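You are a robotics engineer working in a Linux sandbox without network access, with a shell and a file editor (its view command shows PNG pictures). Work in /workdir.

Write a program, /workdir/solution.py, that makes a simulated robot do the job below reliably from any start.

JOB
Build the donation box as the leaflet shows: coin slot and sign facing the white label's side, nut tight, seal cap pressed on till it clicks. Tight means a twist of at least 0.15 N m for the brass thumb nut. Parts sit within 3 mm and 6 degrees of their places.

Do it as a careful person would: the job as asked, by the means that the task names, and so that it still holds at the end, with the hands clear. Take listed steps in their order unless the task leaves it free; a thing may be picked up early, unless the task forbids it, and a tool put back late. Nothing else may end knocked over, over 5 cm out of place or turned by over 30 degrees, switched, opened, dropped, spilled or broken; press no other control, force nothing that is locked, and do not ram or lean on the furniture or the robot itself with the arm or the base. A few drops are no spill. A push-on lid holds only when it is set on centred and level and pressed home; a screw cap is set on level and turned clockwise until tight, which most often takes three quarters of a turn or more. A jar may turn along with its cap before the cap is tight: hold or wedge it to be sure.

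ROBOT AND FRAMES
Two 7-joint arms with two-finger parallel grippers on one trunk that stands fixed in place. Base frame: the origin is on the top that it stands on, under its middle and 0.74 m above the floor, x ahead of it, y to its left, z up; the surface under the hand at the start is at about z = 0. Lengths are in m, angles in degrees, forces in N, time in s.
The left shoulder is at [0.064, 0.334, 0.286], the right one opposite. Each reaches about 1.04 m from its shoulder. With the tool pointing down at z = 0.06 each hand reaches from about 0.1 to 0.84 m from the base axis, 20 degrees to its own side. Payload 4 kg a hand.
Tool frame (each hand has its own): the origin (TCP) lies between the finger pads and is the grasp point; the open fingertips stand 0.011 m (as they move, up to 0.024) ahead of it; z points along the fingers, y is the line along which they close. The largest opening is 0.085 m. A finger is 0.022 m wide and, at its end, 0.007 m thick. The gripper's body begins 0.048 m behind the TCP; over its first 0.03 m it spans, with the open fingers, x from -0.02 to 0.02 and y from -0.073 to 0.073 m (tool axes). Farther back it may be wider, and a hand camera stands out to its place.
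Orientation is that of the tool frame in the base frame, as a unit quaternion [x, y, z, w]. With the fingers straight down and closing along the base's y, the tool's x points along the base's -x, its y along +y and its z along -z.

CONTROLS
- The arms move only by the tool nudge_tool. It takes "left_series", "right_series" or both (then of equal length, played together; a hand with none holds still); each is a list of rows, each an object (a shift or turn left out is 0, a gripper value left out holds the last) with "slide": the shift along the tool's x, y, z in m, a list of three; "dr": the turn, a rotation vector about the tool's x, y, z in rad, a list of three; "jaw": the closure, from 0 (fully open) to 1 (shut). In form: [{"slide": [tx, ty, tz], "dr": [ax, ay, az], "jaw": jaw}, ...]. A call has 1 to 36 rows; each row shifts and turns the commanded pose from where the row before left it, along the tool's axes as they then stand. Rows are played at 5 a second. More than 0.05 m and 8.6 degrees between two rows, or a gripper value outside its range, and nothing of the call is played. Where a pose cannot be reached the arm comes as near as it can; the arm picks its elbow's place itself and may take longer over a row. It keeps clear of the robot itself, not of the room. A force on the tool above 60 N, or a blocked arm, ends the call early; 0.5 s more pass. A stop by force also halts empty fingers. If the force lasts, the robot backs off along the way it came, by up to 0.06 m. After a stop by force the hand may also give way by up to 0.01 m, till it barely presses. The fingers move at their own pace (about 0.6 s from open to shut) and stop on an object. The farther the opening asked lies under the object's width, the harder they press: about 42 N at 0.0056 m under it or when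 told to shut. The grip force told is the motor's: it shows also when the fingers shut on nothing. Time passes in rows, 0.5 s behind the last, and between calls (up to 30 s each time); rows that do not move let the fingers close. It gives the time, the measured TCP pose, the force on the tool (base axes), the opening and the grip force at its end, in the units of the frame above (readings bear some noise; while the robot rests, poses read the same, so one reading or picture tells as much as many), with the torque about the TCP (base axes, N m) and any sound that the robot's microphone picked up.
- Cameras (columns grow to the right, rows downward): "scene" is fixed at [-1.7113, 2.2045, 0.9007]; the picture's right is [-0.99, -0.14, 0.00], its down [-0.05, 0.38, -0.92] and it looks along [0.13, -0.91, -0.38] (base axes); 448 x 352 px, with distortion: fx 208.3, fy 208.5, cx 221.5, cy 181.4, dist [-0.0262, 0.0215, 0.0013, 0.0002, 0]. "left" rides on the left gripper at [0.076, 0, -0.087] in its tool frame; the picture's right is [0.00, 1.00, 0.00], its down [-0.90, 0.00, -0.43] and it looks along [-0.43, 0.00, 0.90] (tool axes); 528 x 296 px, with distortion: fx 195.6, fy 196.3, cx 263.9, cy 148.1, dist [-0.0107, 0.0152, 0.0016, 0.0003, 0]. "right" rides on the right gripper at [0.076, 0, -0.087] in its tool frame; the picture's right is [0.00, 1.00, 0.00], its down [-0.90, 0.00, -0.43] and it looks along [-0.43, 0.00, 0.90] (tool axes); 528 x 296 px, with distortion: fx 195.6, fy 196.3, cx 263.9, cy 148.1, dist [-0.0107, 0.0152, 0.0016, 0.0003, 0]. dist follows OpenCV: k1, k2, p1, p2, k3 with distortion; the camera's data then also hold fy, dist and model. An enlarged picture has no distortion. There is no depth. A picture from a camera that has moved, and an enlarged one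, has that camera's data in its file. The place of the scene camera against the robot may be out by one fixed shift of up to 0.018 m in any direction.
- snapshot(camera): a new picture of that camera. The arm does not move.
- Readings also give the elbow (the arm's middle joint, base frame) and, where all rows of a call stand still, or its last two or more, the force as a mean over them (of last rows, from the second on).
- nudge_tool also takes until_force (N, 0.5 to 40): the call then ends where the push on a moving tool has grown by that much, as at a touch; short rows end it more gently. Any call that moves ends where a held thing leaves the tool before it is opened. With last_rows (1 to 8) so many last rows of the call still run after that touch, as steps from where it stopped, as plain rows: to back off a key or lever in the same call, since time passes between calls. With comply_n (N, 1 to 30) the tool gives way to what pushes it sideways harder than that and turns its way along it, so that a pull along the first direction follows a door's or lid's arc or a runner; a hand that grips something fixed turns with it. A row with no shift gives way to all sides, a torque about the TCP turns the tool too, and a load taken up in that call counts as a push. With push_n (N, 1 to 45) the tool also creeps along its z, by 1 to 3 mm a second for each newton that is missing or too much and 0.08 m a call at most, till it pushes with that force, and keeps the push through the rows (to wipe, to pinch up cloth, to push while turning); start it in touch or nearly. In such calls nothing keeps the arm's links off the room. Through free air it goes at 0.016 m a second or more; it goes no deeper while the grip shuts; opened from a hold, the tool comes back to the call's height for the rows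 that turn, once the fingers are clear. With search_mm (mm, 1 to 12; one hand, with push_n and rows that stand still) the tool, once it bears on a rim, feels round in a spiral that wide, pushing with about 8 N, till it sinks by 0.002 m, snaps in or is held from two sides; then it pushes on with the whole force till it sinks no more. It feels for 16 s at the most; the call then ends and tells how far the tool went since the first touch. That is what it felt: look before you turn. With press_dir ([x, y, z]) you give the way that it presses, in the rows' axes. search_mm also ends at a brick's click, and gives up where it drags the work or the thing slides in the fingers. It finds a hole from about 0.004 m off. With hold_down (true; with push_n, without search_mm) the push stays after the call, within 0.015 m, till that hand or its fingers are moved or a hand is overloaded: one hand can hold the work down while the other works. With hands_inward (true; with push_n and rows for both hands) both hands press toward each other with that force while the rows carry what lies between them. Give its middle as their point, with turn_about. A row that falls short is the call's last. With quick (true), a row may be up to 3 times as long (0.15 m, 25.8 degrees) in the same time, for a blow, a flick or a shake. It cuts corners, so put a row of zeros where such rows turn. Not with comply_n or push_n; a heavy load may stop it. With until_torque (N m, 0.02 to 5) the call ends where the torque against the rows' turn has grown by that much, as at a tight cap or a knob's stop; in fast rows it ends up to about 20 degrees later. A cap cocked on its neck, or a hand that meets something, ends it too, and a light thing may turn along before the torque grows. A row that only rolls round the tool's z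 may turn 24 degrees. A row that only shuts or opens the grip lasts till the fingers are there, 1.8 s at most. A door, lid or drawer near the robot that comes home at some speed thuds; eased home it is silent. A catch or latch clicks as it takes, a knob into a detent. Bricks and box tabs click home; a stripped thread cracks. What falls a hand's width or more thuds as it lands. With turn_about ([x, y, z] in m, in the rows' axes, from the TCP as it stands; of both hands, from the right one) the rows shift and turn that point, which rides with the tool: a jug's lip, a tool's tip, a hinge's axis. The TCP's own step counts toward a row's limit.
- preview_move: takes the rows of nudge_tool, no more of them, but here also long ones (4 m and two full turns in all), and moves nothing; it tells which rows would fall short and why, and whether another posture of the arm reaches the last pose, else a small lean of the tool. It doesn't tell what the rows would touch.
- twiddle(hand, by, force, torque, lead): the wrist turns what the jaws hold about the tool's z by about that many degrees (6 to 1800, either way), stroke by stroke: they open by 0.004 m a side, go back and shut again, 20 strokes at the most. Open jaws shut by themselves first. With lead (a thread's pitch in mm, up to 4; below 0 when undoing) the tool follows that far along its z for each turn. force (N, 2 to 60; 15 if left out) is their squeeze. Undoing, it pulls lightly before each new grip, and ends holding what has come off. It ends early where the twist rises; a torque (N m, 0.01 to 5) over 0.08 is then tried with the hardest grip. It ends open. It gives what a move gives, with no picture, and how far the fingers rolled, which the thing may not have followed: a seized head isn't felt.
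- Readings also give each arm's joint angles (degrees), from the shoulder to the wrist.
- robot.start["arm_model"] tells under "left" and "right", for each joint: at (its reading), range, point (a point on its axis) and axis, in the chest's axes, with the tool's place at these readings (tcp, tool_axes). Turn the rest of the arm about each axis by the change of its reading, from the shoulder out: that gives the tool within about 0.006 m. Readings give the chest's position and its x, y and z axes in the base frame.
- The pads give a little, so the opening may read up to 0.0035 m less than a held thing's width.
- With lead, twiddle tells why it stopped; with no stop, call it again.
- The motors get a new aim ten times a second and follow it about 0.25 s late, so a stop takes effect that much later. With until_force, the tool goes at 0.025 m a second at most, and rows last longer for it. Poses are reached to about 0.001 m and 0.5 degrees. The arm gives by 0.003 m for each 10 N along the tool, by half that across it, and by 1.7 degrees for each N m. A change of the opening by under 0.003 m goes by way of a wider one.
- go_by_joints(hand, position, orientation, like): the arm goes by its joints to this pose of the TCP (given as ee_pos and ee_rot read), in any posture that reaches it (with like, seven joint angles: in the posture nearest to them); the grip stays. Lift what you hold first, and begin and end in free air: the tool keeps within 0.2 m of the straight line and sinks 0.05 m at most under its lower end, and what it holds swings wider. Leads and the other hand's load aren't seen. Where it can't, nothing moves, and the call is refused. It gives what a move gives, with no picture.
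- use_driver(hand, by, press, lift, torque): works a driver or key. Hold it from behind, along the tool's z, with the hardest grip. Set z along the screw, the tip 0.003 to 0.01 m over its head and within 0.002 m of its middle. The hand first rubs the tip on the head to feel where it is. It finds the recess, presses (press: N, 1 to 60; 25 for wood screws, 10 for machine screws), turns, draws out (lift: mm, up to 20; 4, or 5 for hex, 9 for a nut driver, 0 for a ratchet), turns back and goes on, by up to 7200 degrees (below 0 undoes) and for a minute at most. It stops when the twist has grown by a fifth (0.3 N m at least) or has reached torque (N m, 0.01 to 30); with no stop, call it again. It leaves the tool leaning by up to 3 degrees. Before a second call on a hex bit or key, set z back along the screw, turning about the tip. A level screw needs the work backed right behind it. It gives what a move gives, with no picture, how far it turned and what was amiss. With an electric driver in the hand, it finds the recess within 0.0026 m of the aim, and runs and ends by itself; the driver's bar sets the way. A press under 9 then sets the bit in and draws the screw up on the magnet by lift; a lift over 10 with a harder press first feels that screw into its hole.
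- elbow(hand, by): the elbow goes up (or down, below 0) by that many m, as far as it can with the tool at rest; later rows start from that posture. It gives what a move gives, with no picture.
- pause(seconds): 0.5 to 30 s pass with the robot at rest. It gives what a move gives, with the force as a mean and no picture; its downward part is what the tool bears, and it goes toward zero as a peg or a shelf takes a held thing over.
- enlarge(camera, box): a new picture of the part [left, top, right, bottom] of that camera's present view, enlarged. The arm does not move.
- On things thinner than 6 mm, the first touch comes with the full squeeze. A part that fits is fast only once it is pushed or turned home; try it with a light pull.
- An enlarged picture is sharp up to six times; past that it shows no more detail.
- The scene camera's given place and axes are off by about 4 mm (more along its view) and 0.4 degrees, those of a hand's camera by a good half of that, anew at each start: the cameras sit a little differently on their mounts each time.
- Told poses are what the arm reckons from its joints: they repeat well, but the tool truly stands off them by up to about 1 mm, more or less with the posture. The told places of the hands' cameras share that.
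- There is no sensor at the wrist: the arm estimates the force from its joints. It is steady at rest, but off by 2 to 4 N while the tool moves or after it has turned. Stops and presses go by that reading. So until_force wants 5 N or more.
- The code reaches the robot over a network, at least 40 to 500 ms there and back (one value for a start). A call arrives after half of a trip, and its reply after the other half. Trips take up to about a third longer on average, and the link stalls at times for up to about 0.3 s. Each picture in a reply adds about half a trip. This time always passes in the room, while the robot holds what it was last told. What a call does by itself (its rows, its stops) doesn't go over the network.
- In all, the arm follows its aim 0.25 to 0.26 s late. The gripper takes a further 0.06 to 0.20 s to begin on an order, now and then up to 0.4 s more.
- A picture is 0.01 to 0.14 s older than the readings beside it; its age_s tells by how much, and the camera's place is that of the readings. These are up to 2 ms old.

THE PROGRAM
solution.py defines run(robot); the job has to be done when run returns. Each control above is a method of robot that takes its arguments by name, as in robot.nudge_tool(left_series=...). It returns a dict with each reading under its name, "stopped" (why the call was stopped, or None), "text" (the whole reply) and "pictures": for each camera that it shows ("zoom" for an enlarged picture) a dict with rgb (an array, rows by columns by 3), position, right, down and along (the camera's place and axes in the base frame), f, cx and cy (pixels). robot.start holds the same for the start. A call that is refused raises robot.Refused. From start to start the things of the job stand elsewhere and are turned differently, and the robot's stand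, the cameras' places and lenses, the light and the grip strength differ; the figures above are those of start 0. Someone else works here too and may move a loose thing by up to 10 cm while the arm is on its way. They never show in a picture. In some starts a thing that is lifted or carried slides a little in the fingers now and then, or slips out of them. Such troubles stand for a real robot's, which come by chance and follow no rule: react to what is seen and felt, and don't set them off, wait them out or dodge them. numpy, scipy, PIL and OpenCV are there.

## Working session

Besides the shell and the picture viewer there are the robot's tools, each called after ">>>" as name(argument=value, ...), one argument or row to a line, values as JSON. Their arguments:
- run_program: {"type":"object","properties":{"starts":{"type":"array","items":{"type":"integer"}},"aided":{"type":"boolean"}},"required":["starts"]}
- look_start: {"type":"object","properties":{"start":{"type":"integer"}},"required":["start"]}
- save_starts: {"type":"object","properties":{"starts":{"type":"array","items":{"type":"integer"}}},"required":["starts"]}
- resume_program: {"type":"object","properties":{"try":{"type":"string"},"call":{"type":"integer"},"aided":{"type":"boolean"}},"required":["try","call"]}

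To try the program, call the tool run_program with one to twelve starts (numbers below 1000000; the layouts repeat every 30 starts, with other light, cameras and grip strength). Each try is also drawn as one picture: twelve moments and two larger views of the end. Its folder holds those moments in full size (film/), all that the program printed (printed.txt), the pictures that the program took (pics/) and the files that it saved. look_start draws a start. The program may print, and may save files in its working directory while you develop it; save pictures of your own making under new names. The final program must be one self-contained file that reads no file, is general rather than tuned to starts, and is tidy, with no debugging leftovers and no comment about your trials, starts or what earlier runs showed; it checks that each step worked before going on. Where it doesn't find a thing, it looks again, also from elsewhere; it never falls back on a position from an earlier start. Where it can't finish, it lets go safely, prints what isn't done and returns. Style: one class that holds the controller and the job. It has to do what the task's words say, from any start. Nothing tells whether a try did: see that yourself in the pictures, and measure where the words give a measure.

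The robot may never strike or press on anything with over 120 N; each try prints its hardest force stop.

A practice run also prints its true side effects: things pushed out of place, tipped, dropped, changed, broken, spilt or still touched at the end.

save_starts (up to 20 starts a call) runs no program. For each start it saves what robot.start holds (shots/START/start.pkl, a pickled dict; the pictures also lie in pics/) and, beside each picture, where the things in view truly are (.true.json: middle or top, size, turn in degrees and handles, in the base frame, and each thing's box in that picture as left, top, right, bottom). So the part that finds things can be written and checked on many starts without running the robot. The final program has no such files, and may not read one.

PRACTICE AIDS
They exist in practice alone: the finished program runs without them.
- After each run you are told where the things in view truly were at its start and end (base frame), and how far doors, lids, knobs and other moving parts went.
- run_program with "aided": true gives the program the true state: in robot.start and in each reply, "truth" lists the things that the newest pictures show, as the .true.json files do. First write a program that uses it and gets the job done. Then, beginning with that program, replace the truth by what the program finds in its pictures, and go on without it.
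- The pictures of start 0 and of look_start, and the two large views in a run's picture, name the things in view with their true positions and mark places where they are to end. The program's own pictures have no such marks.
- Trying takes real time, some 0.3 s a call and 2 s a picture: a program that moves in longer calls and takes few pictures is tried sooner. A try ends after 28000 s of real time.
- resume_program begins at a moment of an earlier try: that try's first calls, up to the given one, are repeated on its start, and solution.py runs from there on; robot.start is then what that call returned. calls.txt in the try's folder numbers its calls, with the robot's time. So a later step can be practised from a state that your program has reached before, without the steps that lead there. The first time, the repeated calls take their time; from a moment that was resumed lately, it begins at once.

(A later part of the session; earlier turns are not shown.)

```bash
cd /workdir; cat src/c_motion.py src/d_vision.py
```

```text
class DonationBox:
    """Controls both arms and builds the box. A step that goes wrong raises RuntimeError."""

    def __init__(self, robot):
        self.robot, self.reading, self.heard = robot, robot.start, ""
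        self.random = np.random.default_rng(0)
        self.aim = {hand: self.tool(hand) for hand in SIDE}
        self.mount = {hand: np.eye(4) for hand in SIDE}
        self.white = {hand: np.ones(3) for hand in SIDE}
        self.loose = {}  # poses of the things that stand about, the base among them
        self.built = {}  # poses of the fitted parts in the base's frame
        self.held = None  # hand, name, grip and pose in the tool's frame of the part being carried
        self.picks = []  # grips used so far, so that another gets its turn after a failure
        self.set_up = self.tight = self.clicked = False

    # What is where

    def tool(self, hand):
        pose = frame(np.multiply(self.reading[f"{hand}_ee_pos"], 1000))
        pose[:3, :3] = Rotation.from_quat(self.reading[f"{hand}_ee_rot"]).as_matrix()
        return pose

    def gap(self, hand):
        return float(np.clip(self.reading[f"{hand}_finger_gap"] * 1000, 0, 85))

    def free_hands(self):
        return [hand for hand in SIDE if not (self.held and self.held.hand == hand)]

    def assembly(self):
        if "base" not in self.loose:
            return {}
        return {name: self.loose["base"] @ pose for name, pose in {"base": np.eye(4), **self.built}.items()}

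    def placed(self):
        carried = {self.held.name: self.tool(self.held.hand) @ self.held.pose} if self.held else {}
        return {**self.loose, **self.assembly(), **carried}

    def solids(self, *without, poses=None):
        """Boxes round the trunk and all known things but those named."""
        poses = {**self.placed(), **(poses or {})}
        return np.concatenate([TRUNK] + [pose @ MODELS[name].solids
                                         for name, pose in poses.items() if name not in without])

    def screens(self, name, poses=None):
        """Boxes round what can hide a part."""
        return self.solids(name, "board", "case", poses=poses)

    def arm(self, hand):
        tool = self.tool(hand)
        return np.concatenate([tool @ gripper(self.gap(hand)), posture(hand, tool[None])[1]])

    # Moving

    def call(self, name, **arguments):
        try:
            reply = getattr(self.robot, name)(**arguments)
        except self.robot.Refused as refusal:
            raise RuntimeError(f"{name} was refused: {refusal}") from refusal
        if "left_ee_pos" in reply:
            self.reading = reply
        self.heard += "".join(line for line in reply["text"].splitlines() if "heard" in line)
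        return reply

    def rows(self, hand, poses):
        steps = inv(np.concatenate([self.aim[hand][None], poses[:-1]])) @ poses
        return [{"slide": (step[:3, 3] / 1000).tolist(), "dr": np.radians(turn_of(step)).tolist()}
                for step in steps]

    def play(self, hand, rows, **options):
        """Plays rows and tells why they were stopped, if they were. Notices a part that is gone."""
        stopped = None
        while rows and not stopped:
            stopped = self.call("nudge_tool", **{f"{hand}_series": rows[:36]}, **options)["stopped"]
            rows = rows[36:]
        self.aim[hand] = self.tool(hand)
        if self.held and not self.gripping(self.held.hand, self.held.grip):
            name = self.held.name
            self.let_fall()
            raise RuntimeError(f"the {name} has left the fingers")
        return stopped

    def gripping(self, hand, grip):
        return max(1, grip.width - 4.5) < self.gap(hand) < grip.width + 3

    def let_fall(self):
        """Takes the carried part to be somewhere on the table under the hand, and opens that."""
        held, pose, self.held = self.held, self.placed()[self.held.name], None
        self.loose[held.name] = shift(*pose[:2, 3])
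        self.jaws(held.hand, held.grip.opening)

    def follow(self, hand, poses, **options):
        """Moves through the poses, and tells whether the hand got to the last without a stop."""
        stopped = self.play(hand, self.rows(hand, poses), **options)
        miss = inv(poses[-1]) @ self.aim[hand]
        if not stopped and norm(miss[:3, 3]) < 1.5 and norm(turn_of(miss)) < 0.8:
            self.aim[hand] = poses[-1]
        return not stopped and norm(miss[:3, 3]) < 8 and norm(turn_of(miss)) < 4

    def move(self, hand, goal, step=30, **options):
        return self.follow(hand, between(self.aim[hand], goal, step), **options)

    def settle(self, hand, goal):
        """A short move in free air, corrected by the readings."""
        for _ in range(3):
            if not self.move(hand, goal, 10):
                raise RuntimeError(f"the {hand} hand was held up")
            miss = inv(goal) @ self.tool(hand)
            if norm(miss[:3, 3]) < 0.7 and norm(turn_of(miss)) < 0.5:
                return
            self.aim[hand] = self.tool(hand)

    def jaws(self, hand, gap):
        self.call("nudge_tool", **{f"{hand}_series": [{"jaw": float(1 - gap / 85)}]})

    def route(self, hand, goal):
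        """The lowest clear way up, across and down to a goal, or None."""
        load = self.held if hand not in self.free_hands() else None
        fingers = gripper(self.gap(hand))
        body = np.concatenate([fingers, load.pose @ MODELS[load.name].solids]) if load else fingers
        things = np.concatenate([TABLE, self.solids(load and load.name), self.arm(OTHER[hand])])

        def passable(poses, moving, margin):
            strain, limbs = posture(hand, poses)
            return (np.isfinite(strain).all() and clearance(limbs, things, 1) > 0
                    and clearance(poses[:, None] @ moving, things, margin + 1) > margin)

        def raised(pose, moving, margin):
            options = [pose]
            for lift in (25, 25, 50, 50, 50, 50, 50, 50):
                options.append(shift(z=lift) @ options[-1])
                if not passable(between(options[-2], options[-1], 25), moving, margin):
                    options.pop()
                    break
            return [option for option in options if passable(option[None], body, 18)]

        if not passable(goal[None], body, 0):
            return None
        start, step = self.aim[hand], 25 if load else 40
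        pairs = sorted(product(raised(start, fingers, -3), raised(goal, body, 0)),
                       key=lambda pair: pair[0][2, 3] + pair[1][2, 3])
        for long_way, (first, last) in product((False, True), pairs):
            across = between(first, last, step, long_way)
            if passable(across, body, 18):
                return np.concatenate([between(start, first, step), [first], across, [last],
                                       between(last, goal, step)])
        return None

    def travel(self, hand, goal):
        """Goes to a goal if there is a clear way within reach, and tells whether there was."""
        path = self.route(hand, goal)
        if path is None:
            return False
        outline_rows = self.rows(hand, path[::-(len(path) // 36 + 1)][::-1])
        if "fall short" in self.call("preview_move", **{f"{hand}_series": outline_rows})["text"]:
            return False
        if not self.follow(hand, path):
            raise RuntimeError(f"the {hand} hand was held up on its way")
        return True

    def go(self, hand, goal):
        if not self.travel(hand, goal):
            raise RuntimeError(f"the {hand} hand has no clear way")

    def rise(self, hand):
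        body = self.aim[hand] @ gripper(85)
        lift = 370 - (body[:, 2, 3] - np.abs(body[:, 2, :3]).sum(1)).min()
        if lift > 0:
            self.move(hand, shift(z=lift) @ self.aim[hand], 40)

    def go_home(self, *hands):
        """Parks empty hands high up at their sides, open and with the elbow up."""
        for hand in hands:
            self.rise(hand)
        for hand in sorted(hands, key=lambda hand: -SIDE[hand] * self.tool(hand)[1, 3]):
            home = shift(360, 380 * SIDE[hand], 420) @ down(90 * SIDE[hand])
            if self.gap(hand) < 84:
                self.jaws(hand, 85)
            if norm(self.tool(hand) - home) < 2 and abs(self.reading[f"{hand}_joint angles"][2]) < 15:
                continue
            try:
                self.call("go_by_joints", hand=hand, position=(home[:3, 3] / 1000).tolist(), like=HOME_JOINTS,
                          orientation=Rotation.from_matrix(home[:3, :3]).as_quat().tolist())
                self.aim[hand] = self.tool(hand)
            except RuntimeError:
                self.travel(hand, home)

    # Pictures

    def picture(self, hand, points=None):
        """The whole picture of a hand's camera, or an enlarged one that has these points in it."""
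        if points is None:
            picture = self.call("snapshot", camera=hand)["pictures"][hand]
        else:
            lens = SimpleNamespace(pose=self.tool(hand) @ CAMERA @ self.mount[hand], **vars(LENS))
            pixels = np.clip(project(lens, points), 0, 2 * LENS.centre)
            half = LENS.centre * np.clip(((np.ptp(pixels, axis=0) / 2 + 6) / LENS.centre).max(), 0.17, 1)
            middle = np.clip((pixels.min(0) + pixels.max(0)) / 2, half, 2 * LENS.centre - half)
            box = np.round([*middle - half, *middle + half]).astype(int).tolist()
            picture = self.call("enlarge", camera=hand, box=box)["pictures"]["zoom"]
        return picture, np.concatenate([self.arm(hand)[:7], self.arm(OTHER[hand])])

    def view(self, hand, picture, screens):
        """A picture made ready for measuring; screens are the boxes round the arms in it."""
        rgb = picture["rgb"]
        focal = np.array([picture["f"], picture.get("fy", picture["f"])])
        centre = np.array([picture["cx"], picture["cy"]]) - 0.5
        if "dist" in picture:
            lens = np.array([[focal[0], 0, centre[0]], [0, focal[1], centre[1]], [0, 0, 1]])
            maps = cv2.initUndistortRectifyMap(lens, np.array(picture["dist"]), None, lens,
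                                               rgb.shape[1::-1], cv2.CV_32FC1)
            rgb = cv2.remap(rgb, *maps, cv2.INTER_LINEAR, borderMode=cv2.BORDER_REPLICATE)
        pose = frame(np.multiply(picture["position"], 1000))
        axes = np.column_stack([picture[axis] for axis in ("right", "down", "along")])
        pose[:3, :3] = Rotation.from_matrix(axes).as_matrix()
        rgb = np.float32(rgb / self.white[hand])
        mix = np.float32([[0.33, 0.7, 0.35], [0.33, -0.7, 0.35], [0.33, 0, -0.7]])
        return SimpleNamespace(pose=pose @ self.mount[hand], focal=focal, centre=centre, rgb=rgb,
                               channels=rgb @ mix, screens=screens, cache={})

    def look(self, hand, points):
        return self.view(hand, *self.picture(hand, points))

    def calibrate(self, hand):
        """Finds how the camera sits on its mount from where it sees the open fingers."""
        tool = self.tool(hand)
        view = self.look(hand, apply(tool, 1.05 * MODELS["fingers"].corners))
        view.screens = view.screens[:0]
        fitted, _ = self.fit({"fingers": tool}, [view], (2.5, 2.5, 4), 0.2, tool, slack=0.01)
        if self.rate(fitted, [view]).edges > 0.25:
            self.mount[hand] = inv(view.pose) @ tool @ inv(fitted["fingers"]) @ view.pose

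    def balance(self, hand, pictures):
        """Takes the camera's colour cast from the brightest quarter of what it saw."""
        pixels = np.vstack([picture["rgb"][:170].reshape(-1, 3) for picture in pictures])
        least = pixels.min(1)
        bright = pixels[(least >= np.percentile(least, 75)) & (pixels.max(1) < 250)]
        if len(bright):
            self.white[hand] = np.median(bright, 0) / np.median(bright, 0).mean()

    @staticmethod
    def smoothed(view, sigma):
        """The blurred picture and the gradient that its grain has."""
        sigma = round(sigma, 1)
        if sigma not in view.cache:
            image = cv2.GaussianBlur(view.channels, (0, 0), sigma)
            grain = np.percentile(norm(np.diff(image[::3], axis=1), axis=2), 35)
            view.cache[sigma] = image, max(float(grain), 0.1 / sigma)
        return view.cache[sigma]

    @staticmethod
    def colour_maps(view):
        """How much each pixel has of each of COLOURS, from 0 to 1."""
        if "colours" not in view.cache:
            image = cv2.GaussianBlur(view.rgb, (0, 0), 0.8)
            top = image.max(2) + 8
            green, warm = (image[..., 1] - image[..., 0]) / top, (image[..., 1] - image[..., 2]) / top
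            light = top / np.percentile(top, 85)
            plain = 0.17 - np.hypot(green, warm)
            view.cache["colours"] = np.clip(0.5 + np.array([
                np.minimum(green - 0.2, 0.2 - warm) / 0.15,
                np.minimum(np.minimum(warm - 0.25, green + 0.47), 0.05 - green) / 0.15,
                np.minimum(-green - 0.35, 0.11 - np.abs(warm)) / 0.1,
                (0.42 - light) / 0.2,
                np.minimum(plain, light - 0.25) / 0.1,
                np.minimum(plain, -0.02 - warm) / 0.04]), 0, 1)
        return view.cache["colours"]

    def evidence(self, view, cell, depth, screens):
        """Coarse maps of what speaks for an edge in each of eight directions and for each colour.
        They are 0 where something known stands in front of that depth."""
        if ("maps", cell) not in view.cache:
            image, grain = self.smoothed(view, 1.0 if cell < 6 else 1.5)
            across, along = np.gradient(image, axis=(1, 0))
            slopes = np.array([norm(np.cos(a) * along - np.sin(a) * across, axis=2)
                               for a in np.arange(8) * np.pi / 8])
            steepest = slopes.max(0) + 1e-6
            strength = np.maximum(steepest / grain - 1.5, 0)
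            layers = []
            for edge in strength / (strength + 3) * (slopes / steepest) ** 16:
                edge = cv2.blur(edge, (3, 3))
                edge = cv2.dilate(edge, np.ones((cell | 1, cell | 1), np.uint8))
                layers.append(edge - cv2.blur(edge, (8 * cell + 1, 8 * cell + 1)) - 0.03)
            layers += list(0.5 * self.colour_maps(view) - 0.25)
            view.cache["maps", cell] = np.float32([cv2.blur(layer, (cell, cell)) for layer in layers])
        maps = view.cache["maps", cell]
        height, width = maps.shape[1:]
        pixels = lattice(np.arange(2, height, 4), np.arange(2, width, 4))[:, ::-1]
        rays = np.c_[(pixels - view.centre) / view.focal, np.ones(len(pixels))] @ view.pose[:3, :3].T
        eye = view.pose[:3, 3]
        ends = eye + rays * np.minimum((eye[2] - depth) / np.maximum(-rays[:, 2:], 1e-3), 3000)
        free = np.float32(~blocked(eye, ends, np.concatenate([view.screens, screens])))
        free = cv2.resize(free.reshape(height // 4, -1), (width, height))
        free[[0, -1]] = free[:, [0, -1]] = 0
        return maps * free

    # Finding parts

    def scan(self, model, views, places, orientations, screens):
        """Scores for the model in each orientation with its middle over each of the places."""
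        middle = np.median(places, 0)
        turned = orientations @ frame(-model.middle)
        turned[:, 2, 3] -= apply(turned, model.points)[..., 2].min(1)
        every = max(1, int(1.5 * model.coarse / model.step))
        scores = np.zeros((len(places), len(turned)), np.float32)
        tiles = np.unique(places[:, :2] // (20 * model.coarse), axis=0, return_inverse=True)[1]
        for view in views:
            inward, eye = inv(view.pose), view.pose[:3, 3]
            cell = int(np.clip(round(model.coarse * view.focal[0] / norm(middle - eye)), 1, 24))
            maps = self.evidence(view, cell, middle[2] + 12, screens)
            height, width = maps.shape[1:]
            for tile in range(tiles.max() + 1):
                chosen = tiles.ravel() == tile
                here = places[chosen].mean(0)
                eyes = apply(inv(turned), [eye - here])[:, 0]
                points, tangents, shown = outline(model, eyes)
                points, shown = apply(turned, points[:, ::every]), shown[:, ::every]
                ahead = points + tangents[::every] @ turned[:, :3, :3].swapaxes(1, 2)
                start = project(view, points + here)
                if (np.abs(start - (width / 2, height / 2)) > (width, height)).any(-1).all():
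                    continue
                run = project(view, ahead + here) - start
                layer = np.round(np.arctan2(run[..., 1], run[..., 0]) * 8 / np.pi) % 8
                seen = exposed(model, model.spots, eyes)
                weight = np.hstack([mask / np.maximum(mask.sum(1, keepdims=True), 1) for mask in (shown, seen)])
                layer = np.hstack([layer, np.broadcast_to(8 + model.colours, seen.shape)])
                points = np.concatenate([points, apply(turned, model.spots)], 1) @ inward[:3, :3].T
                used = weight > 0
                x, y, z = (np.float32(a)[:, None] + np.float32(b) for a, b in
                           zip(points[used].T, apply(inward, places[chosen]).T))
                z = np.maximum(z, 1)
                (fx, fy), (cx, cy) = view.focal.tolist(), view.centre.tolist()
                row = np.clip(y / z * fy + cy, 0, height - 1).astype(np.int32)
                row += np.int32(layer[used] * height)[:, None]
                found = maps.take(row * width + np.clip(x / z * fx + cx, 0, width - 1).astype(np.int32))
                found *= np.float32(weight[used])[:, None]
                scores[chosen] += np.add.reduceat(found, np.r_[0, used.sum(1).cumsum()[:-1]]).T
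        return scores, turned

    def likely_places(self, model, views, places, screens):
        """Those of the places over which the views show most of the model's colour."""
        votes = np.zeros(len(places))
        for view in views:
            maps = self.evidence(view, 2, np.median(places[:, 2]) + 12, screens)
            pixels = project(view, places + (0, 0, min(model.middle[2], 15))) + 0.5
            column, row = np.clip(pixels, 0, np.array(maps.shape[:0:-1]) - 1).astype(int).T
            votes += np.clip(maps[8 + COLOURS.index(model.colour), row, column], -0.1, 1)
        best = np.argsort(-votes)[:1200]
        return places[best[votes[best] >= min(votes.max() / 2, votes.max())]]

    def search(self, name, views, places, orientations, count=6):
        """Ratings of the best few poses of a thing over these places, best first."""
        model, screens = MODELS[name], self.screens(name)
        if model.colour:
            places = self.likely_places(model, views, places, screens)
        scores, turned = self.scan(model, views, places, orientations, screens)
        others = np.concatenate([TABLE, self.solids(name, "stand", "base", *self.built)[len(TRUNK):]])
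        found = []
        for _ in range(count):
            place, turn = np.unravel_index(scores.argmax(), scores.shape)
            alike = deviation(model, turned, turned[turn])[1] < 35
            scores[np.ix_(norm(places - places[place], axis=1) < model.size / 3, alike)] = -np.inf
            poses, trued = self.fit({name: frame(places[place]) @ turned[turn]}, views,
                                    (0.7 * model.coarse, 0.7 * model.coarse, model.rock),
                                    (model.rock, model.rock, 4))
            rating = self.rate(poses, trued)
            rating.pose = poses[name]
            rating.good &= clearance(rating.pose @ model.solids, others, 1) > -10
            found.append(rating)
        return sorted(found, key=lambda rating: (not rating.good, -rating.score))

    def edge_samples(self, poses, view):
        """The edge points that a view can show, their pixels and normals, and their share of all."""
        eye, samples, total = view.pose[:3, 3], [], 0
        for name, pose in poses.items():
            points, tangents, shown = outline(MODELS[name], apply(inv(pose), [eye]))
            both = np.hstack([apply(pose, points[shown]), tangents[shown[0]] @ pose[:3, :3].T])
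            samples.append(both[self.in_sight(view, both[:, :3], self.screens(name, poses))])
            total += len(both)
        points, tangents = np.hsplit(np.vstack(samples), 2)
        pixels = project(view, points)
        run = project(view, points + 0.1 * tangents) - pixels
        return points, pixels, unit(run[:, ::-1] * (1, -1)), len(points) / max(total, 1)

    @staticmethod
    def in_sight(view, points, screens):
        pixels, eye = project(view, points), view.pose[:3, 3]
        keep = (pixels > 2).all(1) & (pixels < np.array(view.rgb.shape[1::-1]) - 3).all(1)
        near = points[keep] + 4 * unit(eye - points[keep])
        keep[keep] = ~blocked(eye, near, np.concatenate([view.screens, screens]))
        return keep

    def edges_near(self, view, pixels, normals, reach, sigma):
        """Offsets along the normals and weights of the four strongest edges near each pixel."""
        image, grain = self.smoothed(view, sigma)
        step = max(0.5, sigma / 2)
        count = int(np.ceil(reach / step)) + 2
        offsets = np.arange(-count, count + 1) * step
        line = pixels[:, None] + normals[:, None] * offsets[:, None]
        aside = normals[:, None, ::-1] * (-1, 1) * max(1, sigma)
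        profile = sum(cv2.remap(image, np.float32(line + k * aside), None, cv2.INTER_LINEAR,
                                borderMode=cv2.BORDER_REPLICATE) for k in range(-2, 3)) / 5
        slope = norm(profile[:, 2:] - profile[:, :-2], axis=2) / (2 * step * grain)
        before, here, after = slope[:, :-2], slope[:, 1:-1], slope[:, 2:]
        peaks = np.where((here > before) & (here >= after), np.maximum(here - 1.2, 0), 0)
        bend = np.minimum(before - 2 * here + after, -1e-9)
        offsets = offsets[2:-2] + step * np.clip(0.5 * (before - after) / bend, -1, 1)
        best = np.argsort(-peaks, 1)[:, :4]
        peaks = np.take_along_axis(peaks, best, 1)
        return np.take_along_axis(offsets, best, 1), peaks / (peaks + 3)

    def fit(self, guess, views, spread, swing, axes=np.eye(4), slack=1.0):
        """Moves guessed poses as one body until their edges lie on those in the views. The guess is
        good to about spread along and swing about the axes. Each view may be a little askew, and
        is given back set right."""
        pivot = np.mean([apply(pose, [MODELS[name].middle])[0] for name, pose in guess.items()], 0)
        ranges = np.array([norm(view.pose[:3, 3] - pivot) for view in views])
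        askew = slack * np.maximum(0.5, 0.004 * ranges) * [view.focal[0] for view in views] / ranges
        sigma = np.r_[np.broadcast_to(spread, 3), np.broadcast_to(swing, 3), np.repeat(askew, 2)]
        state, scale, axes = np.zeros(len(sigma)), 1.0, axes[:3, :3]
        poses, middle, trued = guess, pivot, [copy(view) for view in views]
        for level in range(7):
            terms, finest = [], True
            for index, view in enumerate(trued):
                points, pixels, normals, _ = self.edge_samples(poses, view)
                if len(points) < 5:
                    continue
                local = apply(inv(view.pose), points)
                gain = normals * view.focal / local[:, 2:]
                gain = np.c_[gain, -(gain * local[:, :2]).sum(1) / local[:, 2]] @ view.pose[:3, :3].T
                slope = np.zeros((len(points), len(sigma)))
                slope[:, :6] = np.c_[gain @ axes, np.radians(np.cross(points - middle, gain)) @ axes]
                slope[:, 6 + 2 * index:8 + 2 * index] = normals
                slope *= sigma
                doubt = scale * np.sqrt((slope ** 2).sum(1).mean())
                width = max(0.8, doubt / 4)
                finest &= doubt < 1.5
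                offsets, weights = self.edges_near(view, pixels, normals, max(3, 2.5 * doubt),
                                                   np.clip(width / 2.5, 0.8, 3))
                terms.append((slope / width, offsets / width, weights))
            if not terms:
                break
            state += self.best_step(*(np.float32(np.vstack(term)) for term in zip(*terms)), state, scale,
                                    500 if level < 2 else 50)
            change = state * sigma
            middle = pivot + axes @ change[:3]
            motion = frame(middle, axes @ change[3:6]) @ frame(-pivot)
            poses = {name: motion @ pose for name, pose in guess.items()}
            for view, original, slip in zip(trued, views, change[6:].reshape(-1, 2)):
                view.centre = original.centre + slip
            if finest:
                break
            scale /= 2.5
        return poses, trued

    def best_step(self, slope, offsets, weights, state, scale, tries):
        """The step that brings most model points on to an edge, climbed to from random starts."""
        prior, rows = len(slope) / 150, np.arange(len(slope))

        def matches(steps, width):
            misses = (steps @ slope.T)[:, None] - offsets.T
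            return weights.T * np.exp(-0.5 / width ** 2 * misses ** 2)

        def ranked(steps, width):
            gain = matches(steps, width).max(1).sum(1) - 0.5 * prior * ((steps + state) ** 2).sum(1)
            return steps[np.argsort(-gain)]

        steps = np.float32(self.random.normal(size=(tries, len(state))) * scale)
        steps[0] = steps[:tries // 2, 6:] = 0
        steps = ranked(steps, 1.5)[:2 + tries // 30]
        for width in (2, 2, 1.5, 1.5, 1, 1, 1, 1):
            match = matches(steps, width)
            aim, pull = offsets[rows, match.argmax(1)], match.max(1) / width ** 2
            curve = (pull[:, None] * slope.T) @ slope + prior * np.eye(len(state))
            steps = np.float32(np.linalg.solve(curve, ((pull * aim) @ slope - prior * state)[..., None])[..., 0])
        return ranked(steps, 1)[0]

    def rate(self, poses, views):
        """How well poses agree with the views: in their edges, their colours and their marks."""
        edges, spots, shown = [], [np.zeros((0, 3))], 0.0
        for view in views:
            _, pixels, normals, share = self.edge_samples(poses, view)
            if len(pixels) < 5:
                continue
            offsets, weights = self.edges_near(view, pixels, normals, 3, 0.8)
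            edges += list((weights * np.exp(-0.5 * offsets ** 2)).max(1))
            shown += share
            for name, pose in poses.items():
                model = MODELS[name]
                eye, points = apply(inv(pose), [view.pose[:3, 3]]), apply(pose, model.spots)
                facing = (unit(eye - model.spots) * model.normals).sum(1) - 0.15
                keep = (facing > 0) & exposed(model, model.spots, eye)[0]
                keep &= self.in_sight(view, points, self.screens(name, poses))
                column, row = np.round(project(view, points[keep])).astype(int).T
                spots.append(np.c_[self.colour_maps(view)[model.colours[keep], row, column], facing[keep],
                                   np.array(COLOURS)[model.colours[keep]] == model.mark])
        match, weight, marked = np.vstack(spots).T
        edges = np.mean(edges) if edges else 0.0
        colours = (match @ weight + 0.7) / (weight.sum() + 1)
        marks = (match - 0.5) @ (weight * marked) / (weight @ marked + 1)
        good = edges > min(MODELS[name].sure for name in poses) and colours > 0.55 and shown > 0.15
        return SimpleNamespace(edges=edges, colours=colours, marks=marks, shown=shown, good=good,
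                               score=(edges + 0.5 * colours + 0.3 * marks) * min(1, 2 * shown))

    def resting_places(self, name, near, reach):
        """A grid of places round a point: on the table or the board, and on top of what is there."""
        steps = np.arange(-reach, reach + 1, MODELS[name].coarse)
        ground = lattice(near[0] + steps, near[1] + steps, [0])
        ground = ground[(ground[:, 0] > -100) & (ground[:, 0] < 950)]
        places = [ground.copy()]
        for other, pose in self.placed().items():
            for solid in pose @ MODELS[other].solids if other not in (name, "leaflet") else ():
                top = solid[2, 3] + np.abs(solid[2, :3]).sum()
                over = blocked(np.array([*solid[:2, 3], 2e4]), ground, solid[None])
                if other == "board":
                    places[0][over, 2] = 7
                elif name in ORDER:
                    places.append(ground[over] + (0, 0, top))
        if name in ORDER and "base" in self.loose and norm(self.loose["base"][:2, 3] - near[:2]) < reach + 40:
            places.append(apply(self.loose["base"], lattice([-3, 3], [-3, 3], range(24, 180, 4))))
        return np.vstack(places)
```

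```bash
cd /workdir; cat src/e_find.py
```

```text
    # Looking for things

    def survey(self, stations):
        """Looks the table over with the free hands and finds the things whose place is not known."""
        views = []
        self.go_home(*self.free_hands())
        for hand in self.free_hands():
            shots = [self.picture(hand) for x, y, z, yaw, lean in stations
                     if self.travel(hand, shift(x, SIDE[hand] * y, z) @ down(SIDE[hand] * yaw, lean))]
            self.go_home(hand)
            if shots:
                self.balance(hand, [picture for picture, _ in shots])
                views += [self.view(hand, *shot) for shot in shots]
        for name in ("leaflet", "board", "base", "lid", "case", "sign", "nut", "cap"):
            if name == "sign" and "board" in self.loose and "stand" not in self.loose:
                self.find_stand(views)
            if name not in self.placed():
                best = self.search(name, views, self.resting_places(name, (430, -50), 650), MODELS[name].rests)[0]
                if best.good:
                    self.loose[name] = best.pose

    def find_stand(self, views):
        """Sees at which end of the board the sign stands, and which way it faces."""
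        found = []
        for end, face in product(turns((0, 360, 180)), repeat=2):
            stand = self.loose["board"] @ end @ STAND_ON_BOARD
            poses, trued = self.fit({"sign": stand @ face}, views, (3, 3, 1), 2)
            found.append((self.rate(poses, trued), poses["sign"], stand))
        rating, sign, stand = max(found, key=lambda item: item[0].score)
        if rating.good:
            self.loose.update(sign=sign, stand=stand)

    def take_vantage(self, hands, name, eyes):
        """Brings one of these hands to where it sees a part well, and from another side than the
        eyes did. Tells which hand."""
        model, pose, options = MODELS[name], self.placed()[name], []
        target, points = apply(pose, [model.middle])[0], apply(pose, model.points[::3])
        for hand in hands:
            screens = np.concatenate([self.screens(name), self.arm(OTHER[hand])])
            for bearing, away in product(range(0, 360, 20), (140, 220, 300)):
                eye = target + apply(spin(z=bearing), [(away, 0, 410 - target[2])])[0]
                front = -pose[:3, 1] @ unit(eye - target) if model.mark else 0
                merit = (4 * np.mean(~blocked(eye, points + 4 * unit(eye - points), screens))
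                         + 3 * min([50] + [angle(eye - target, other - target) for other in eyes]) / 50
                         + abs(front) + max(front, 0) - away / 400)
                for yaw in range(0, 360, 30):
                    x, y, z = unit(target - eye) @ down(yaw)[:3, :3]
                    lean = np.degrees(np.arctan2(-x, z)) - 10
                    if abs(y) < 0.55 and -35 < lean < 50:
                        tool = frame(eye) @ down(yaw, lean) @ frame(-CAMERA[:3, 3])
                        options.append((merit - abs(y), hand, tool))
        tools, costs = np.array([tool for _, _, tool in options]), -np.array([merit for merit, _, _ in options])
        for hand in hands:
            own = np.array([option[1] == hand for option in options])
            steps = inv(self.aim[hand]) @ tools[own]
            costs[own] += (posture(hand, tools[own])[0] + norm(steps[:, :3, 3], axis=1) / 500
                           + norm(turn_of(steps), axis=1) / 200)
        for index in np.argsort(costs)[:np.isfinite(costs).sum()]:
            _, hand, tool = options[index]
            if clearance(tool @ gripper(85), self.arm(OTHER[hand])) >= 60 and self.travel(hand, tool):
                return hand
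        raise RuntimeError(f"no camera can get a view of the {name}")

    @staticmethod
    def surroundings(name, pose, margin):
        corners = MODELS[name].corners
        return apply(pose, corners + margin * np.sign(corners - MODELS[name].middle))

    def examine(self, name, guess):
        """Looks closely at a part from two sides or more. Gives the views if its pose is then sure."""
        model, views, self.loose[name] = MODELS[name], [], guess
        places = self.resting_places(name, apply(guess, [model.middle])[0], 5 * model.coarse)
        while len(views) < 4:
            hand = self.take_vantage(self.free_hands(), name, [view.pose[:3, 3] for view in views])
            views.append(self.look(hand, self.surroundings(name, self.loose[name], 15)))
            if len(views) < 2:
                continue
            found = self.search(name, views, places, model.rests)
            if not found[0].good or found[0].edges < model.sure + 0.2:
                found += self.search(name, views, places, self.any_turns(300 if model.round else 2000))
            best = max(found, key=lambda rating: (rating.good, rating.score))
            if not best.good:
                del self.loose[name]
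                return None
            self.loose[name] = best.pose
            if all(rival.score < best.score - 0.05 or max(deviation(model, rival.pose, best.pose)) < 15
                   for rival in found):
                break
        return views

    def any_turns(self, count):
        orientations = np.tile(np.eye(4), (count, 1, 1))
        orientations[:, :3, :3] = Rotation.from_quat(self.random.normal(size=(count, 4))).as_matrix()
        return orientations

    def guesses(self, name):
        """Where a part may be: where it was, then round about there, then anywhere on the table."""
        if name in self.loose:
            last, views = self.loose[name], []
            yield last
            self.loose[name] = last
            for _ in range(3):
                hand = self.take_vantage(self.free_hands(), name, [view.pose[:3, 3] for view in views])
                views.append(self.look(hand, last[:3, 3] + lattice((-170, 170), (-170, 170), [0])))
            del self.loose[name]
            places, earlier = self.resting_places(name, last[:3, 3], 200), []
            for rating in self.search(name, views, places, MODELS[name].rests):
                if len(earlier) < 2 and all(deviation(MODELS[name], rating.pose, pose)[0] > 30 for pose in earlier):
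                    earlier.append(rating.pose)
                    yield rating.pose
        for stations in (FIRST_ROUND, SECOND_ROUND):
            self.survey(stations)
            if name in self.loose:
                yield self.loose[name]

    def locate(self, name):
        for guess in self.guesses(name):
            views = self.examine(name, guess)
            if views:
                return views
        raise LookupError(f"the {name} is nowhere to be seen")

    def true_views(self, views):
        """Finds the box as built so far in the views, and gives them back set right by it."""
        poses, views = self.fit(self.assembly(), views, (3, 3, 1), (0.2, 0.2, 1.5))
        if not self.rate(poses, views).good:
            raise RuntimeError("the box is not where it was")
        self.loose["base"] = poses["base"]
        return views

    def find_in_hand(self, views):
        """Measures how the carried part sits: it can slide between the pads and swing in them."""
        tool, name, found = self.tool(self.held.hand), self.held.name, []
        pads = tool @ shift(z=fingertip(self.held.grip.width) - 8)
        for swing in (0, -15, 15, -30, 30, -50, 50):
            guess = pads @ spin(y=swing) @ inv(pads) @ tool @ self.held.pose
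            poses, trued = self.fit({name: guess}, views, (5, 0.5, 5), (0.7, 5, 0.7), tool, slack=0.5)
            found.append((self.rate(poses, trued), poses[name]))
            if found[0][0].edges > MODELS[name].sure + 0.1:
                break
        rating, pose = max(found, key=lambda item: item[0].score)
        if not rating.good:
            raise RuntimeError(f"the {name} cannot be made out in the hand")
        self.held.pose = inv(tool) @ pose

    def accept(self, name, views, seat):
        """Takes a part as fitted if the views show it on that seat."""
        model, found = MODELS[name], []
        before, views = self.assembly()["base"], self.true_views(views)
        seat = self.loose["base"] @ inv(before) @ seat
        for height in (0, 7):
            poses, trued = self.fit({name: seat @ shift(z=height)}, views, 2.5, 2.5, slack=0.3)
            found.append((self.rate(poses, trued), poses[name]))
        rating, pose = max(found, key=lambda item: item[0].score)
        distance, turn = deviation(model, pose, seat)
        if not rating.good or distance > 2.5 or turn > (8 if model.round else 4.5):
            return False
        self.loose.pop(name, None)
        self.built[name] = inv(self.loose["base"]) @ (seat if model.round else pose)
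        return True
```

```bash
cd /workdir; cat src/f_job.py
```

```text
    # Planning grips

    def best_hold(self, hand, name, poses, hold, grip, lift):
        """Of these poses of a part, the one at which the hand can best grip it or let it go, and
        lift it so far: its cost and the pose. hold is the tool's pose in the part's frame."""
        tools = poses @ hold
        run = np.array([tools @ shift(z=-grip.back * share) for share in (0, 0.5, 1)] + [shift(z=lift) @ tools])
        strain, limbs = posture(hand, run.reshape(-1, 4, 4))
        costs = strain.reshape(4, -1).max(0) + (angle(tools[:, :3, 2], (0, 0, -1)) / 40) ** 2 + grip.cost
        others, best = self.solids(name, "board"), (np.inf, None)
        floor = np.concatenate([TABLE, self.loose.get("board", shift(z=-50)) @ MODELS["board"].solids])
        for index in np.argsort(costs):
            if costs[index] >= best[0]:
                break
            opened = (run[:3, index, None] @ gripper(grip.opening)).reshape(-1, 4, 4)
            body = np.concatenate([opened, tools[index] @ gripper(grip.width), limbs[index::len(tools)]])
            room = clearance(body, others, 12)
            cost = costs[index] + (12 - room) / 6
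            if (cost < best[0] and room > 0.5 and clearance(body, floor, 1) > 0
                    and clearance(opened, poses[index] @ MODELS[name].solids, 1) > 0):
                best = cost, poses[index]
        return best

    def seats(self, name):
        """The poses in which a part may end."""
        model = MODELS[name]
        return self.assembly()[model.parent] @ frame(model.seat) @ model.twins[model.twins[:, 2, 2] > 0]

    def seating(self, hand, name, hold, grip):
        return self.best_hold(hand, name, self.seats(name), hold, grip, MODELS[name].stops[0])

    def plan_meeting(self, giver, name, pose, grip):
        """How the other hand can take over a part, held at this pose in the giver's tool frame,
        so as to fit it: the giver's tool pose, the part's pose in it and the taker's grip."""
        model, taker = MODELS[name], OTHER[giver]
        giving = np.concatenate([gripper(grip.width), gripper(grip.opening), shift(z=-30) @ gripper(grip.opening)])
        places = np.array([frame(place) for place in lattice((300, 380, 460), (-120, 0, 120), (170, 250, 330))])
        tools = (places[:, None] @ self.any_turns(1500)).reshape(-1, 4, 4)
        own = posture(giver, tools)[0] + posture(giver, tools @ shift(z=-grip.back))[0] + tools[:, 2, 3] / 150
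        tools, own = tools[np.isfinite(own)], own[np.isfinite(own)]
        things, least, best = np.concatenate([TABLE, self.solids(name)]), np.inf, None
        for other in model.grips:
            finish = self.seating(taker, name, other.pose, other)[0]
            for twin in pose @ model.twins if np.isfinite(finish) else ():
                run = np.array([twin @ other.pose @ shift(z=-other.back * share) for share in (0, 0.5, 1)])
                taking = np.concatenate([*(run[:, None] @ gripper(other.opening)), run[0] @ gripper(other.width)])
                room = clearance(giving, taking, 6)
                if room < 1.5:
                    continue
                costs = own + finish + (6 - room) / 2 + sum(posture(taker, tools @ step)[0] for step in run[::2])
                everything = np.concatenate([giving, taking, twin @ model.solids])
                for index in np.argsort(costs)[:60]:
                    if costs[index] < least and clearance(tools[index] @ everything, things, 36) > 35:
                        least, best = costs[index], (tools[index], twin, other)
        return best

    def plan_pick(self, name):
        """Ways to pick a part up, best first: hand, the part's pose as gripped, and grip."""
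        model, pose, options = MODELS[name], self.loose[name], []
        if model.round:
            pose = pose @ spin(z=np.degrees(np.arctan2(pose[2, 1], pose[2, 0])))
        for hand, (index, grip) in product(SIDE, enumerate(model.grips)):
            cost, twin = self.best_hold(hand, name, pose @ model.twins, grip.pose, grip, 50)
            if np.isfinite(cost):
                finish = self.seating(hand, name, grip.pose, grip)[0] if name in ORDER else 0
                cost += min(finish, 30) + 0.4 * self.picks.count((name, hand, index))
                options.append((cost, np.isfinite(finish), hand, twin, index))
        for _, direct, hand, twin, index in sorted(options, key=lambda option: option[0]):
            if direct or self.plan_meeting(hand, name, inv(model.grips[index].pose), model.grips[index]):
                self.picks.append((name, hand, index))
                yield hand, twin, model.grips[index]

    # Handling parts

    def approach(self, hand, pose, grip):
        """Opens the hand and brings it to just short of a part, if there is a way."""
        self.jaws(hand, grip.opening)
        return self.travel(hand, pose @ grip.pose @ shift(z=-grip.back))

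    def close_in(self, hand, name, pose, grip, spread=(2.5, 2.5, 0.7), swing=0.5):
        """Looks at the part once more, as it may have been moved, then goes in and grips it."""
        poses, views = self.fit({name: pose}, [self.look(hand, self.surroundings(name, pose, 10))], spread, swing)
        if not self.rate(poses, views).good:
            raise RuntimeError(f"the {name} is not where it was")
        goal = poses[name] @ grip.pose
        self.settle(hand, goal @ shift(z=10 - grip.back))
        self.move(hand, goal, 10, until_force=8)
        if norm((self.tool(hand) - goal)[:3, 3]) < 3:
            self.jaws(hand, 0)
            if self.gripping(hand, grip):
                return
        self.withdraw(hand, grip)
        raise RuntimeError(f"the fingers did not get hold of the {name}")

    def withdraw(self, hand, grip):
        self.jaws(hand, grip.opening)
        self.aim[hand] = self.tool(hand)
        self.move(hand, self.aim[hand] @ shift(z=-grip.back), 15)

    def pick(self, name):
        for hand, pose, grip in self.plan_pick(name):
            self.go_home(OTHER[hand])
            if self.approach(hand, pose, grip):
                self.close_in(hand, name, pose, grip)
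                del self.loose[name]
                self.held = SimpleNamespace(hand=hand, name=name, grip=grip, pose=inv(grip.pose))
                self.move(hand, shift(z=20) @ self.aim[hand], 10)
                return
        raise RuntimeError(f"there is no way to grip the {name}")

    def release(self):
        held, self.loose[self.held.name], self.held = self.held, self.placed()[self.held.name], None
        self.withdraw(held.hand, held.grip)

    def hand_over(self):
        """Passes the carried part to the other hand, which can hold it as it is to be fitted."""
        giver, taker, name = self.held.hand, OTHER[self.held.hand], self.held.name
        self.go_home(taker)
        meeting = self.plan_meeting(giver, name, self.held.pose, self.held.grip)
        if meeting is None:
            raise RuntimeError(f"the {name} cannot be handed over")
        tool, twin, grip = meeting
        twin = inv(self.held.pose) @ twin
        self.go(giver, tool)
        self.find_in_hand([self.look(giver, self.surroundings(name, self.placed()[name], 15))])
        pose = self.placed()[name] @ twin
        if not self.approach(taker, pose, grip):
            raise RuntimeError(f"the {taker} hand cannot get to the {name}")
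        self.close_in(taker, name, pose, grip, 2, 1.5)
        old, self.held = self.held, SimpleNamespace(hand=taker, name=name, grip=grip, pose=inv(grip.pose))
        self.withdraw(giver, old.grip)
        self.go_home(giver)

    def workable(self, base):
        """Whether the base stands level there, within reach of both hands and with room for them."""
        over = frame(base[:3, 3])
        tools = over @ shift(z=280) @ ROUND @ down(0)
        walls = self.solids("board", "stand", "base", *ORDER)
        return (base[2, 2] > np.cos(np.radians(1.5))
                and clearance(over @ boxes((-125, 125, -125, 125, 170, 450)), walls, 1) > 0
                and all(posture(hand, tools)[0].min() < 1.5 for hand in SIDE))

    def free_places(self, name, turned):
        """Poses on the board with room round them for a thing turned like this, best first."""
        model, board = MODELS[name], self.loose.get("board")
        if board is None:
            return []
        height = 7 - apply(turned, model.corners)[:, 2].min() * (turned[2, 2] < 0.999)
        others, options = self.solids(name, "board"), []
        for place in apply(board, lattice(range(-270, 271, 15), range(-105, 106, 15), [height])):
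            pose = frame(place) @ turned
            room = clearance(pose @ model.solids, others, 70)
            on_board = (np.abs(apply(inv(board) @ pose, model.corners)[:, :2]) < (274, 104)).all()
            if on_board and room > 15 and (name != "base" or self.workable(pose)):
                options.append((norm(place[:2] - (350, 0)) / 100 - room / 25, pose))
        return [pose for _, pose in sorted(options, key=lambda option: option[0])]

    def put_down(self):
        """Stands the carried part on a free place of the board, upright if the hand can do that."""
        hand, name, hold = self.held.hand, self.held.name, inv(self.held.pose)
        now = frame(turn=turn_of(self.placed()[name]))
        upright = frame(turn=unit(np.cross(now[:3, 2], (0, 0, 1))) * angle(now[:3, 2], (0, 0, 1))) @ now
        for pose in (pose for turned in (upright, now) for pose in self.free_places(name, turned)):
            if (np.isfinite(self.best_hold(hand, name, pose[None], hold, self.held.grip, 30)[0])
                    and self.travel(hand, shift(z=22) @ pose @ hold)):
                break
        self.move(hand, shift(z=-self.placed()[name][2, 3] - 10) @ self.aim[hand], 10, until_force=8)
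        self.release()

    def line_up(self, height):
        """Measures the box and the carried part with both cameras and brings the part over its seat."""
        hand, name = self.held.hand, self.held.name
        for _ in range(3):
            trued = self.true_views(self.look_at_work(name, self.placed()[name]))
            self.find_in_hand(trued)
            seat = self.nearest_seat(name, self.placed()[name])
            if np.isinf(self.best_hold(hand, name, seat[None], inv(self.held.pose), self.held.grip, 0)[0]):
                raise RuntimeError(f"the {name} has slid too far in the fingers")
            miss = inv(self.placed()[name]) @ seat @ shift(z=height)
            self.settle(hand, seat @ shift(z=height) @ inv(self.held.pose))
            if norm(miss[:3, 3]) < 4 and norm(turn_of(miss)) < 4:
                break

    def look_at_work(self, name, pose):
        seat = self.seats(name)[0][:3, 3]
        points = np.vstack([self.surroundings(name, pose, 10), seat + lattice((-48, 48), (-48, 48), (-25, 10))])
        return [self.look(hand, points) for hand in SIDE]

    def nearest_seat(self, name, pose):
        return min(self.seats(name), key=lambda seat: norm(turn_of(inv(pose) @ seat)))

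    def height_over_seat(self):
        name = self.held.name
        return (inv(self.seats(name)[0]) @ self.placed()[name])[2, 3]

    def lower(self, distance, force=8):
        """Moves the carried part along the rod until it meets that force; tells whether it did not."""
        axis, hand = self.loose["base"][:3, 2], self.held.hand
        return self.move(hand, frame(-distance * axis) @ self.aim[hand], 10, until_force=force)

    def insert(self):
        """Brings the carried part over the box and down on to its seat, feeling for it if need be."""
        hand, name, stops = self.held.hand, self.held.name, MODELS[self.held.name].stops
        seat = self.seating(hand, name, inv(self.held.pose), self.held.grip)[1]
        if seat is None:
            raise RuntimeError(f"the {name} cannot be fitted as it is held")
        self.go(hand, seat @ shift(z=stops[0]) @ inv(self.held.pose))
        self.take_vantage([OTHER[hand]], name, [(self.tool(hand) @ CAMERA)[:3, 3]])
        for height in stops:
            if height != stops[0]:
                self.lower(self.height_over_seat() - height)
            self.line_up(height)
        self.heard = ""
        for _ in range(4):
            self.lower(self.height_over_seat() + 5)
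            if self.height_over_seat() < 3.5:
                return
            way = -self.loose["base"][:3, 2] @ self.aim[hand][:3, :3]
            self.play(hand, [{}] * 5, push_n=10, search_mm=5, press_dir=way.tolist())
        self.lower(self.height_over_seat() - stops[0], 15)
        raise RuntimeError(f"the {name} does not go on to its seat")

    # The job

    def begin(self):
        self.go_home(*SIDE)
        for hand in SIDE:
            self.calibrate(hand)
        self.survey(FIRST_ROUND)
        if not all(name in self.loose for name in ("leaflet", "board", "base", *ORDER)):
            self.survey(SECOND_ROUND)

    def place_base(self):
        """Leaves the base where it is if the box can be built there; else stands it on the board."""
        if not self.held:
            self.locate("base")
            base = self.loose["base"]
            level = spin(z=np.degrees(np.arctan2(base[1, 0], base[0, 0])))
            if self.workable(base) or not self.free_places("base", level):
                return
            self.pick("base")
        self.put_down()
        self.locate("base")
        if not self.workable(self.loose["base"]):
            raise RuntimeError("the base does not stand well")

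    def add(self, name):
        """Fits one part, and checks with both cameras that it sits on its seat."""
        if not self.held:
            views = self.locate(name)
            seat = self.nearest_seat(name, self.loose[name])
            if (deviation(MODELS[name], self.loose[name], seat)[0] < 10 and (name != "cap" or self.clicked)
                    and self.accept(name, views, seat)):
                return
            self.pick(name)
        if np.isinf(self.seating(self.held.hand, name, inv(self.held.pose), self.held.grip)[0]):
            self.hand_over()
        self.insert()
        if name == "cap":
            self.press_cap()
        self.release()
        seat = self.nearest_seat(name, self.loose[name])
        if not self.accept(name, self.look_at_work(name, seat), seat):
            raise RuntimeError(f"the {name} does not sit on its seat")

    def press_cap(self):
        """Presses the cap till it clicks. If no click is heard, a light pull tells whether it is on."""
        for force in (18, 32):
            if "snap" not in self.heard:
                self.lower(15, force)
        if "snap" not in self.heard and self.lower(-15, 6):
            raise RuntimeError("the cap does not click")
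        self.clicked = True

    def tighten(self):
        """Turns the nut down the thread until the twist is well over what is asked."""
        grip, nut = MODELS["nut"].grips[0], self.assembly()["nut"]
        holds = {hand: self.best_hold(hand, "nut", nut @ ROUND, grip.pose, grip, 0) for hand in SIDE}
        hand = min(SIDE, key=lambda hand: holds[hand][0])
        self.go_home(*SIDE)
        if holds[hand][1] is None or not self.approach(hand, holds[hand][1], grip):
            raise RuntimeError("no hand can get to the nut")
        self.close_in(hand, "nut", holds[hand][1], grip)
        rises = 0
        for _ in range(6):
            height = (inv(self.loose["base"]) @ self.tool(hand) @ inv(grip.pose))[2, 3]
            if rises == 2 or height < NUT_TIGHT - 2:
                break
            turn = np.clip((height - NUT_TIGHT + 2) / NUT_PITCH * 360, 180, 1800)
            reply = self.call("twiddle", hand=hand, by=int(turn), lead=NUT_PITCH, torque=0.3, force=25)
            rises = rises + 1 if "torque asked" in reply["text"] else 0
        self.withdraw(hand, grip)
        self.take_vantage([OTHER[hand]], "nut", [(self.tool(hand) @ CAMERA)[:3, 3]])
        del self.built["nut"]
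        seat = self.loose["base"] @ shift(z=NUT_TIGHT)
        self.loose["nut"] = seat
        self.tight = self.accept("nut", self.look_at_work("nut", seat), seat) and rises == 2
        if not self.tight:
            raise RuntimeError("the nut is not tight")

    def steps_left(self):
        steps = [(f"the {name} is not fitted", name not in self.built, lambda name=name: self.add(name))
                 for name in ORDER]
        steps.insert(3, ("the nut is not tight", not self.tight, self.tighten))
        steps.insert(0, ("the base is not set up", not self.set_up, self.set_up_base))
        return [(text, step) for text, needed, step in steps if needed]

    def set_up_base(self):
        self.place_base()
        self.set_up = True

    def regain(self, in_a_row):
        """Gets back to a known state after something went wrong."""
        self.go_home(*self.free_hands())
        if self.held and in_a_row % 3 == 0:
            self.put_down()
            self.go_home(*SIDE)
        if self.set_up:
            self.locate("base")

    def build(self):
        in_a_row = 0
        try:
            self.begin()
            while self.steps_left() and in_a_row < 8:
                try:
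                    if in_a_row:
                        self.regain(in_a_row)
                    self.go_home(*self.free_hands())
                    self.steps_left()[0][1]()
                    in_a_row = 0
                except RuntimeError as trouble:
                    print(f"Trying again: {trouble}.")
                    in_a_row += 1
        except (LookupError, RuntimeError) as trouble:
            print(f"Stopping: {trouble}.")
        self.finish()

    def finish(self):
        """Sets down what is still held, takes the hands clear and says how far the job got."""
        for step in (lambda: self.held and self.put_down(), lambda: self.go_home(*self.free_hands())):
            try:
                step()
            except RuntimeError as trouble:
                print(f"While clearing the hands: {trouble}.")
        left = [text for text, _ in self.steps_left()]
        print("Not done: " + "; ".join(left) + "." if left else "The donation box is built.")


def run(robot):
    DonationBox(robot).build()
```

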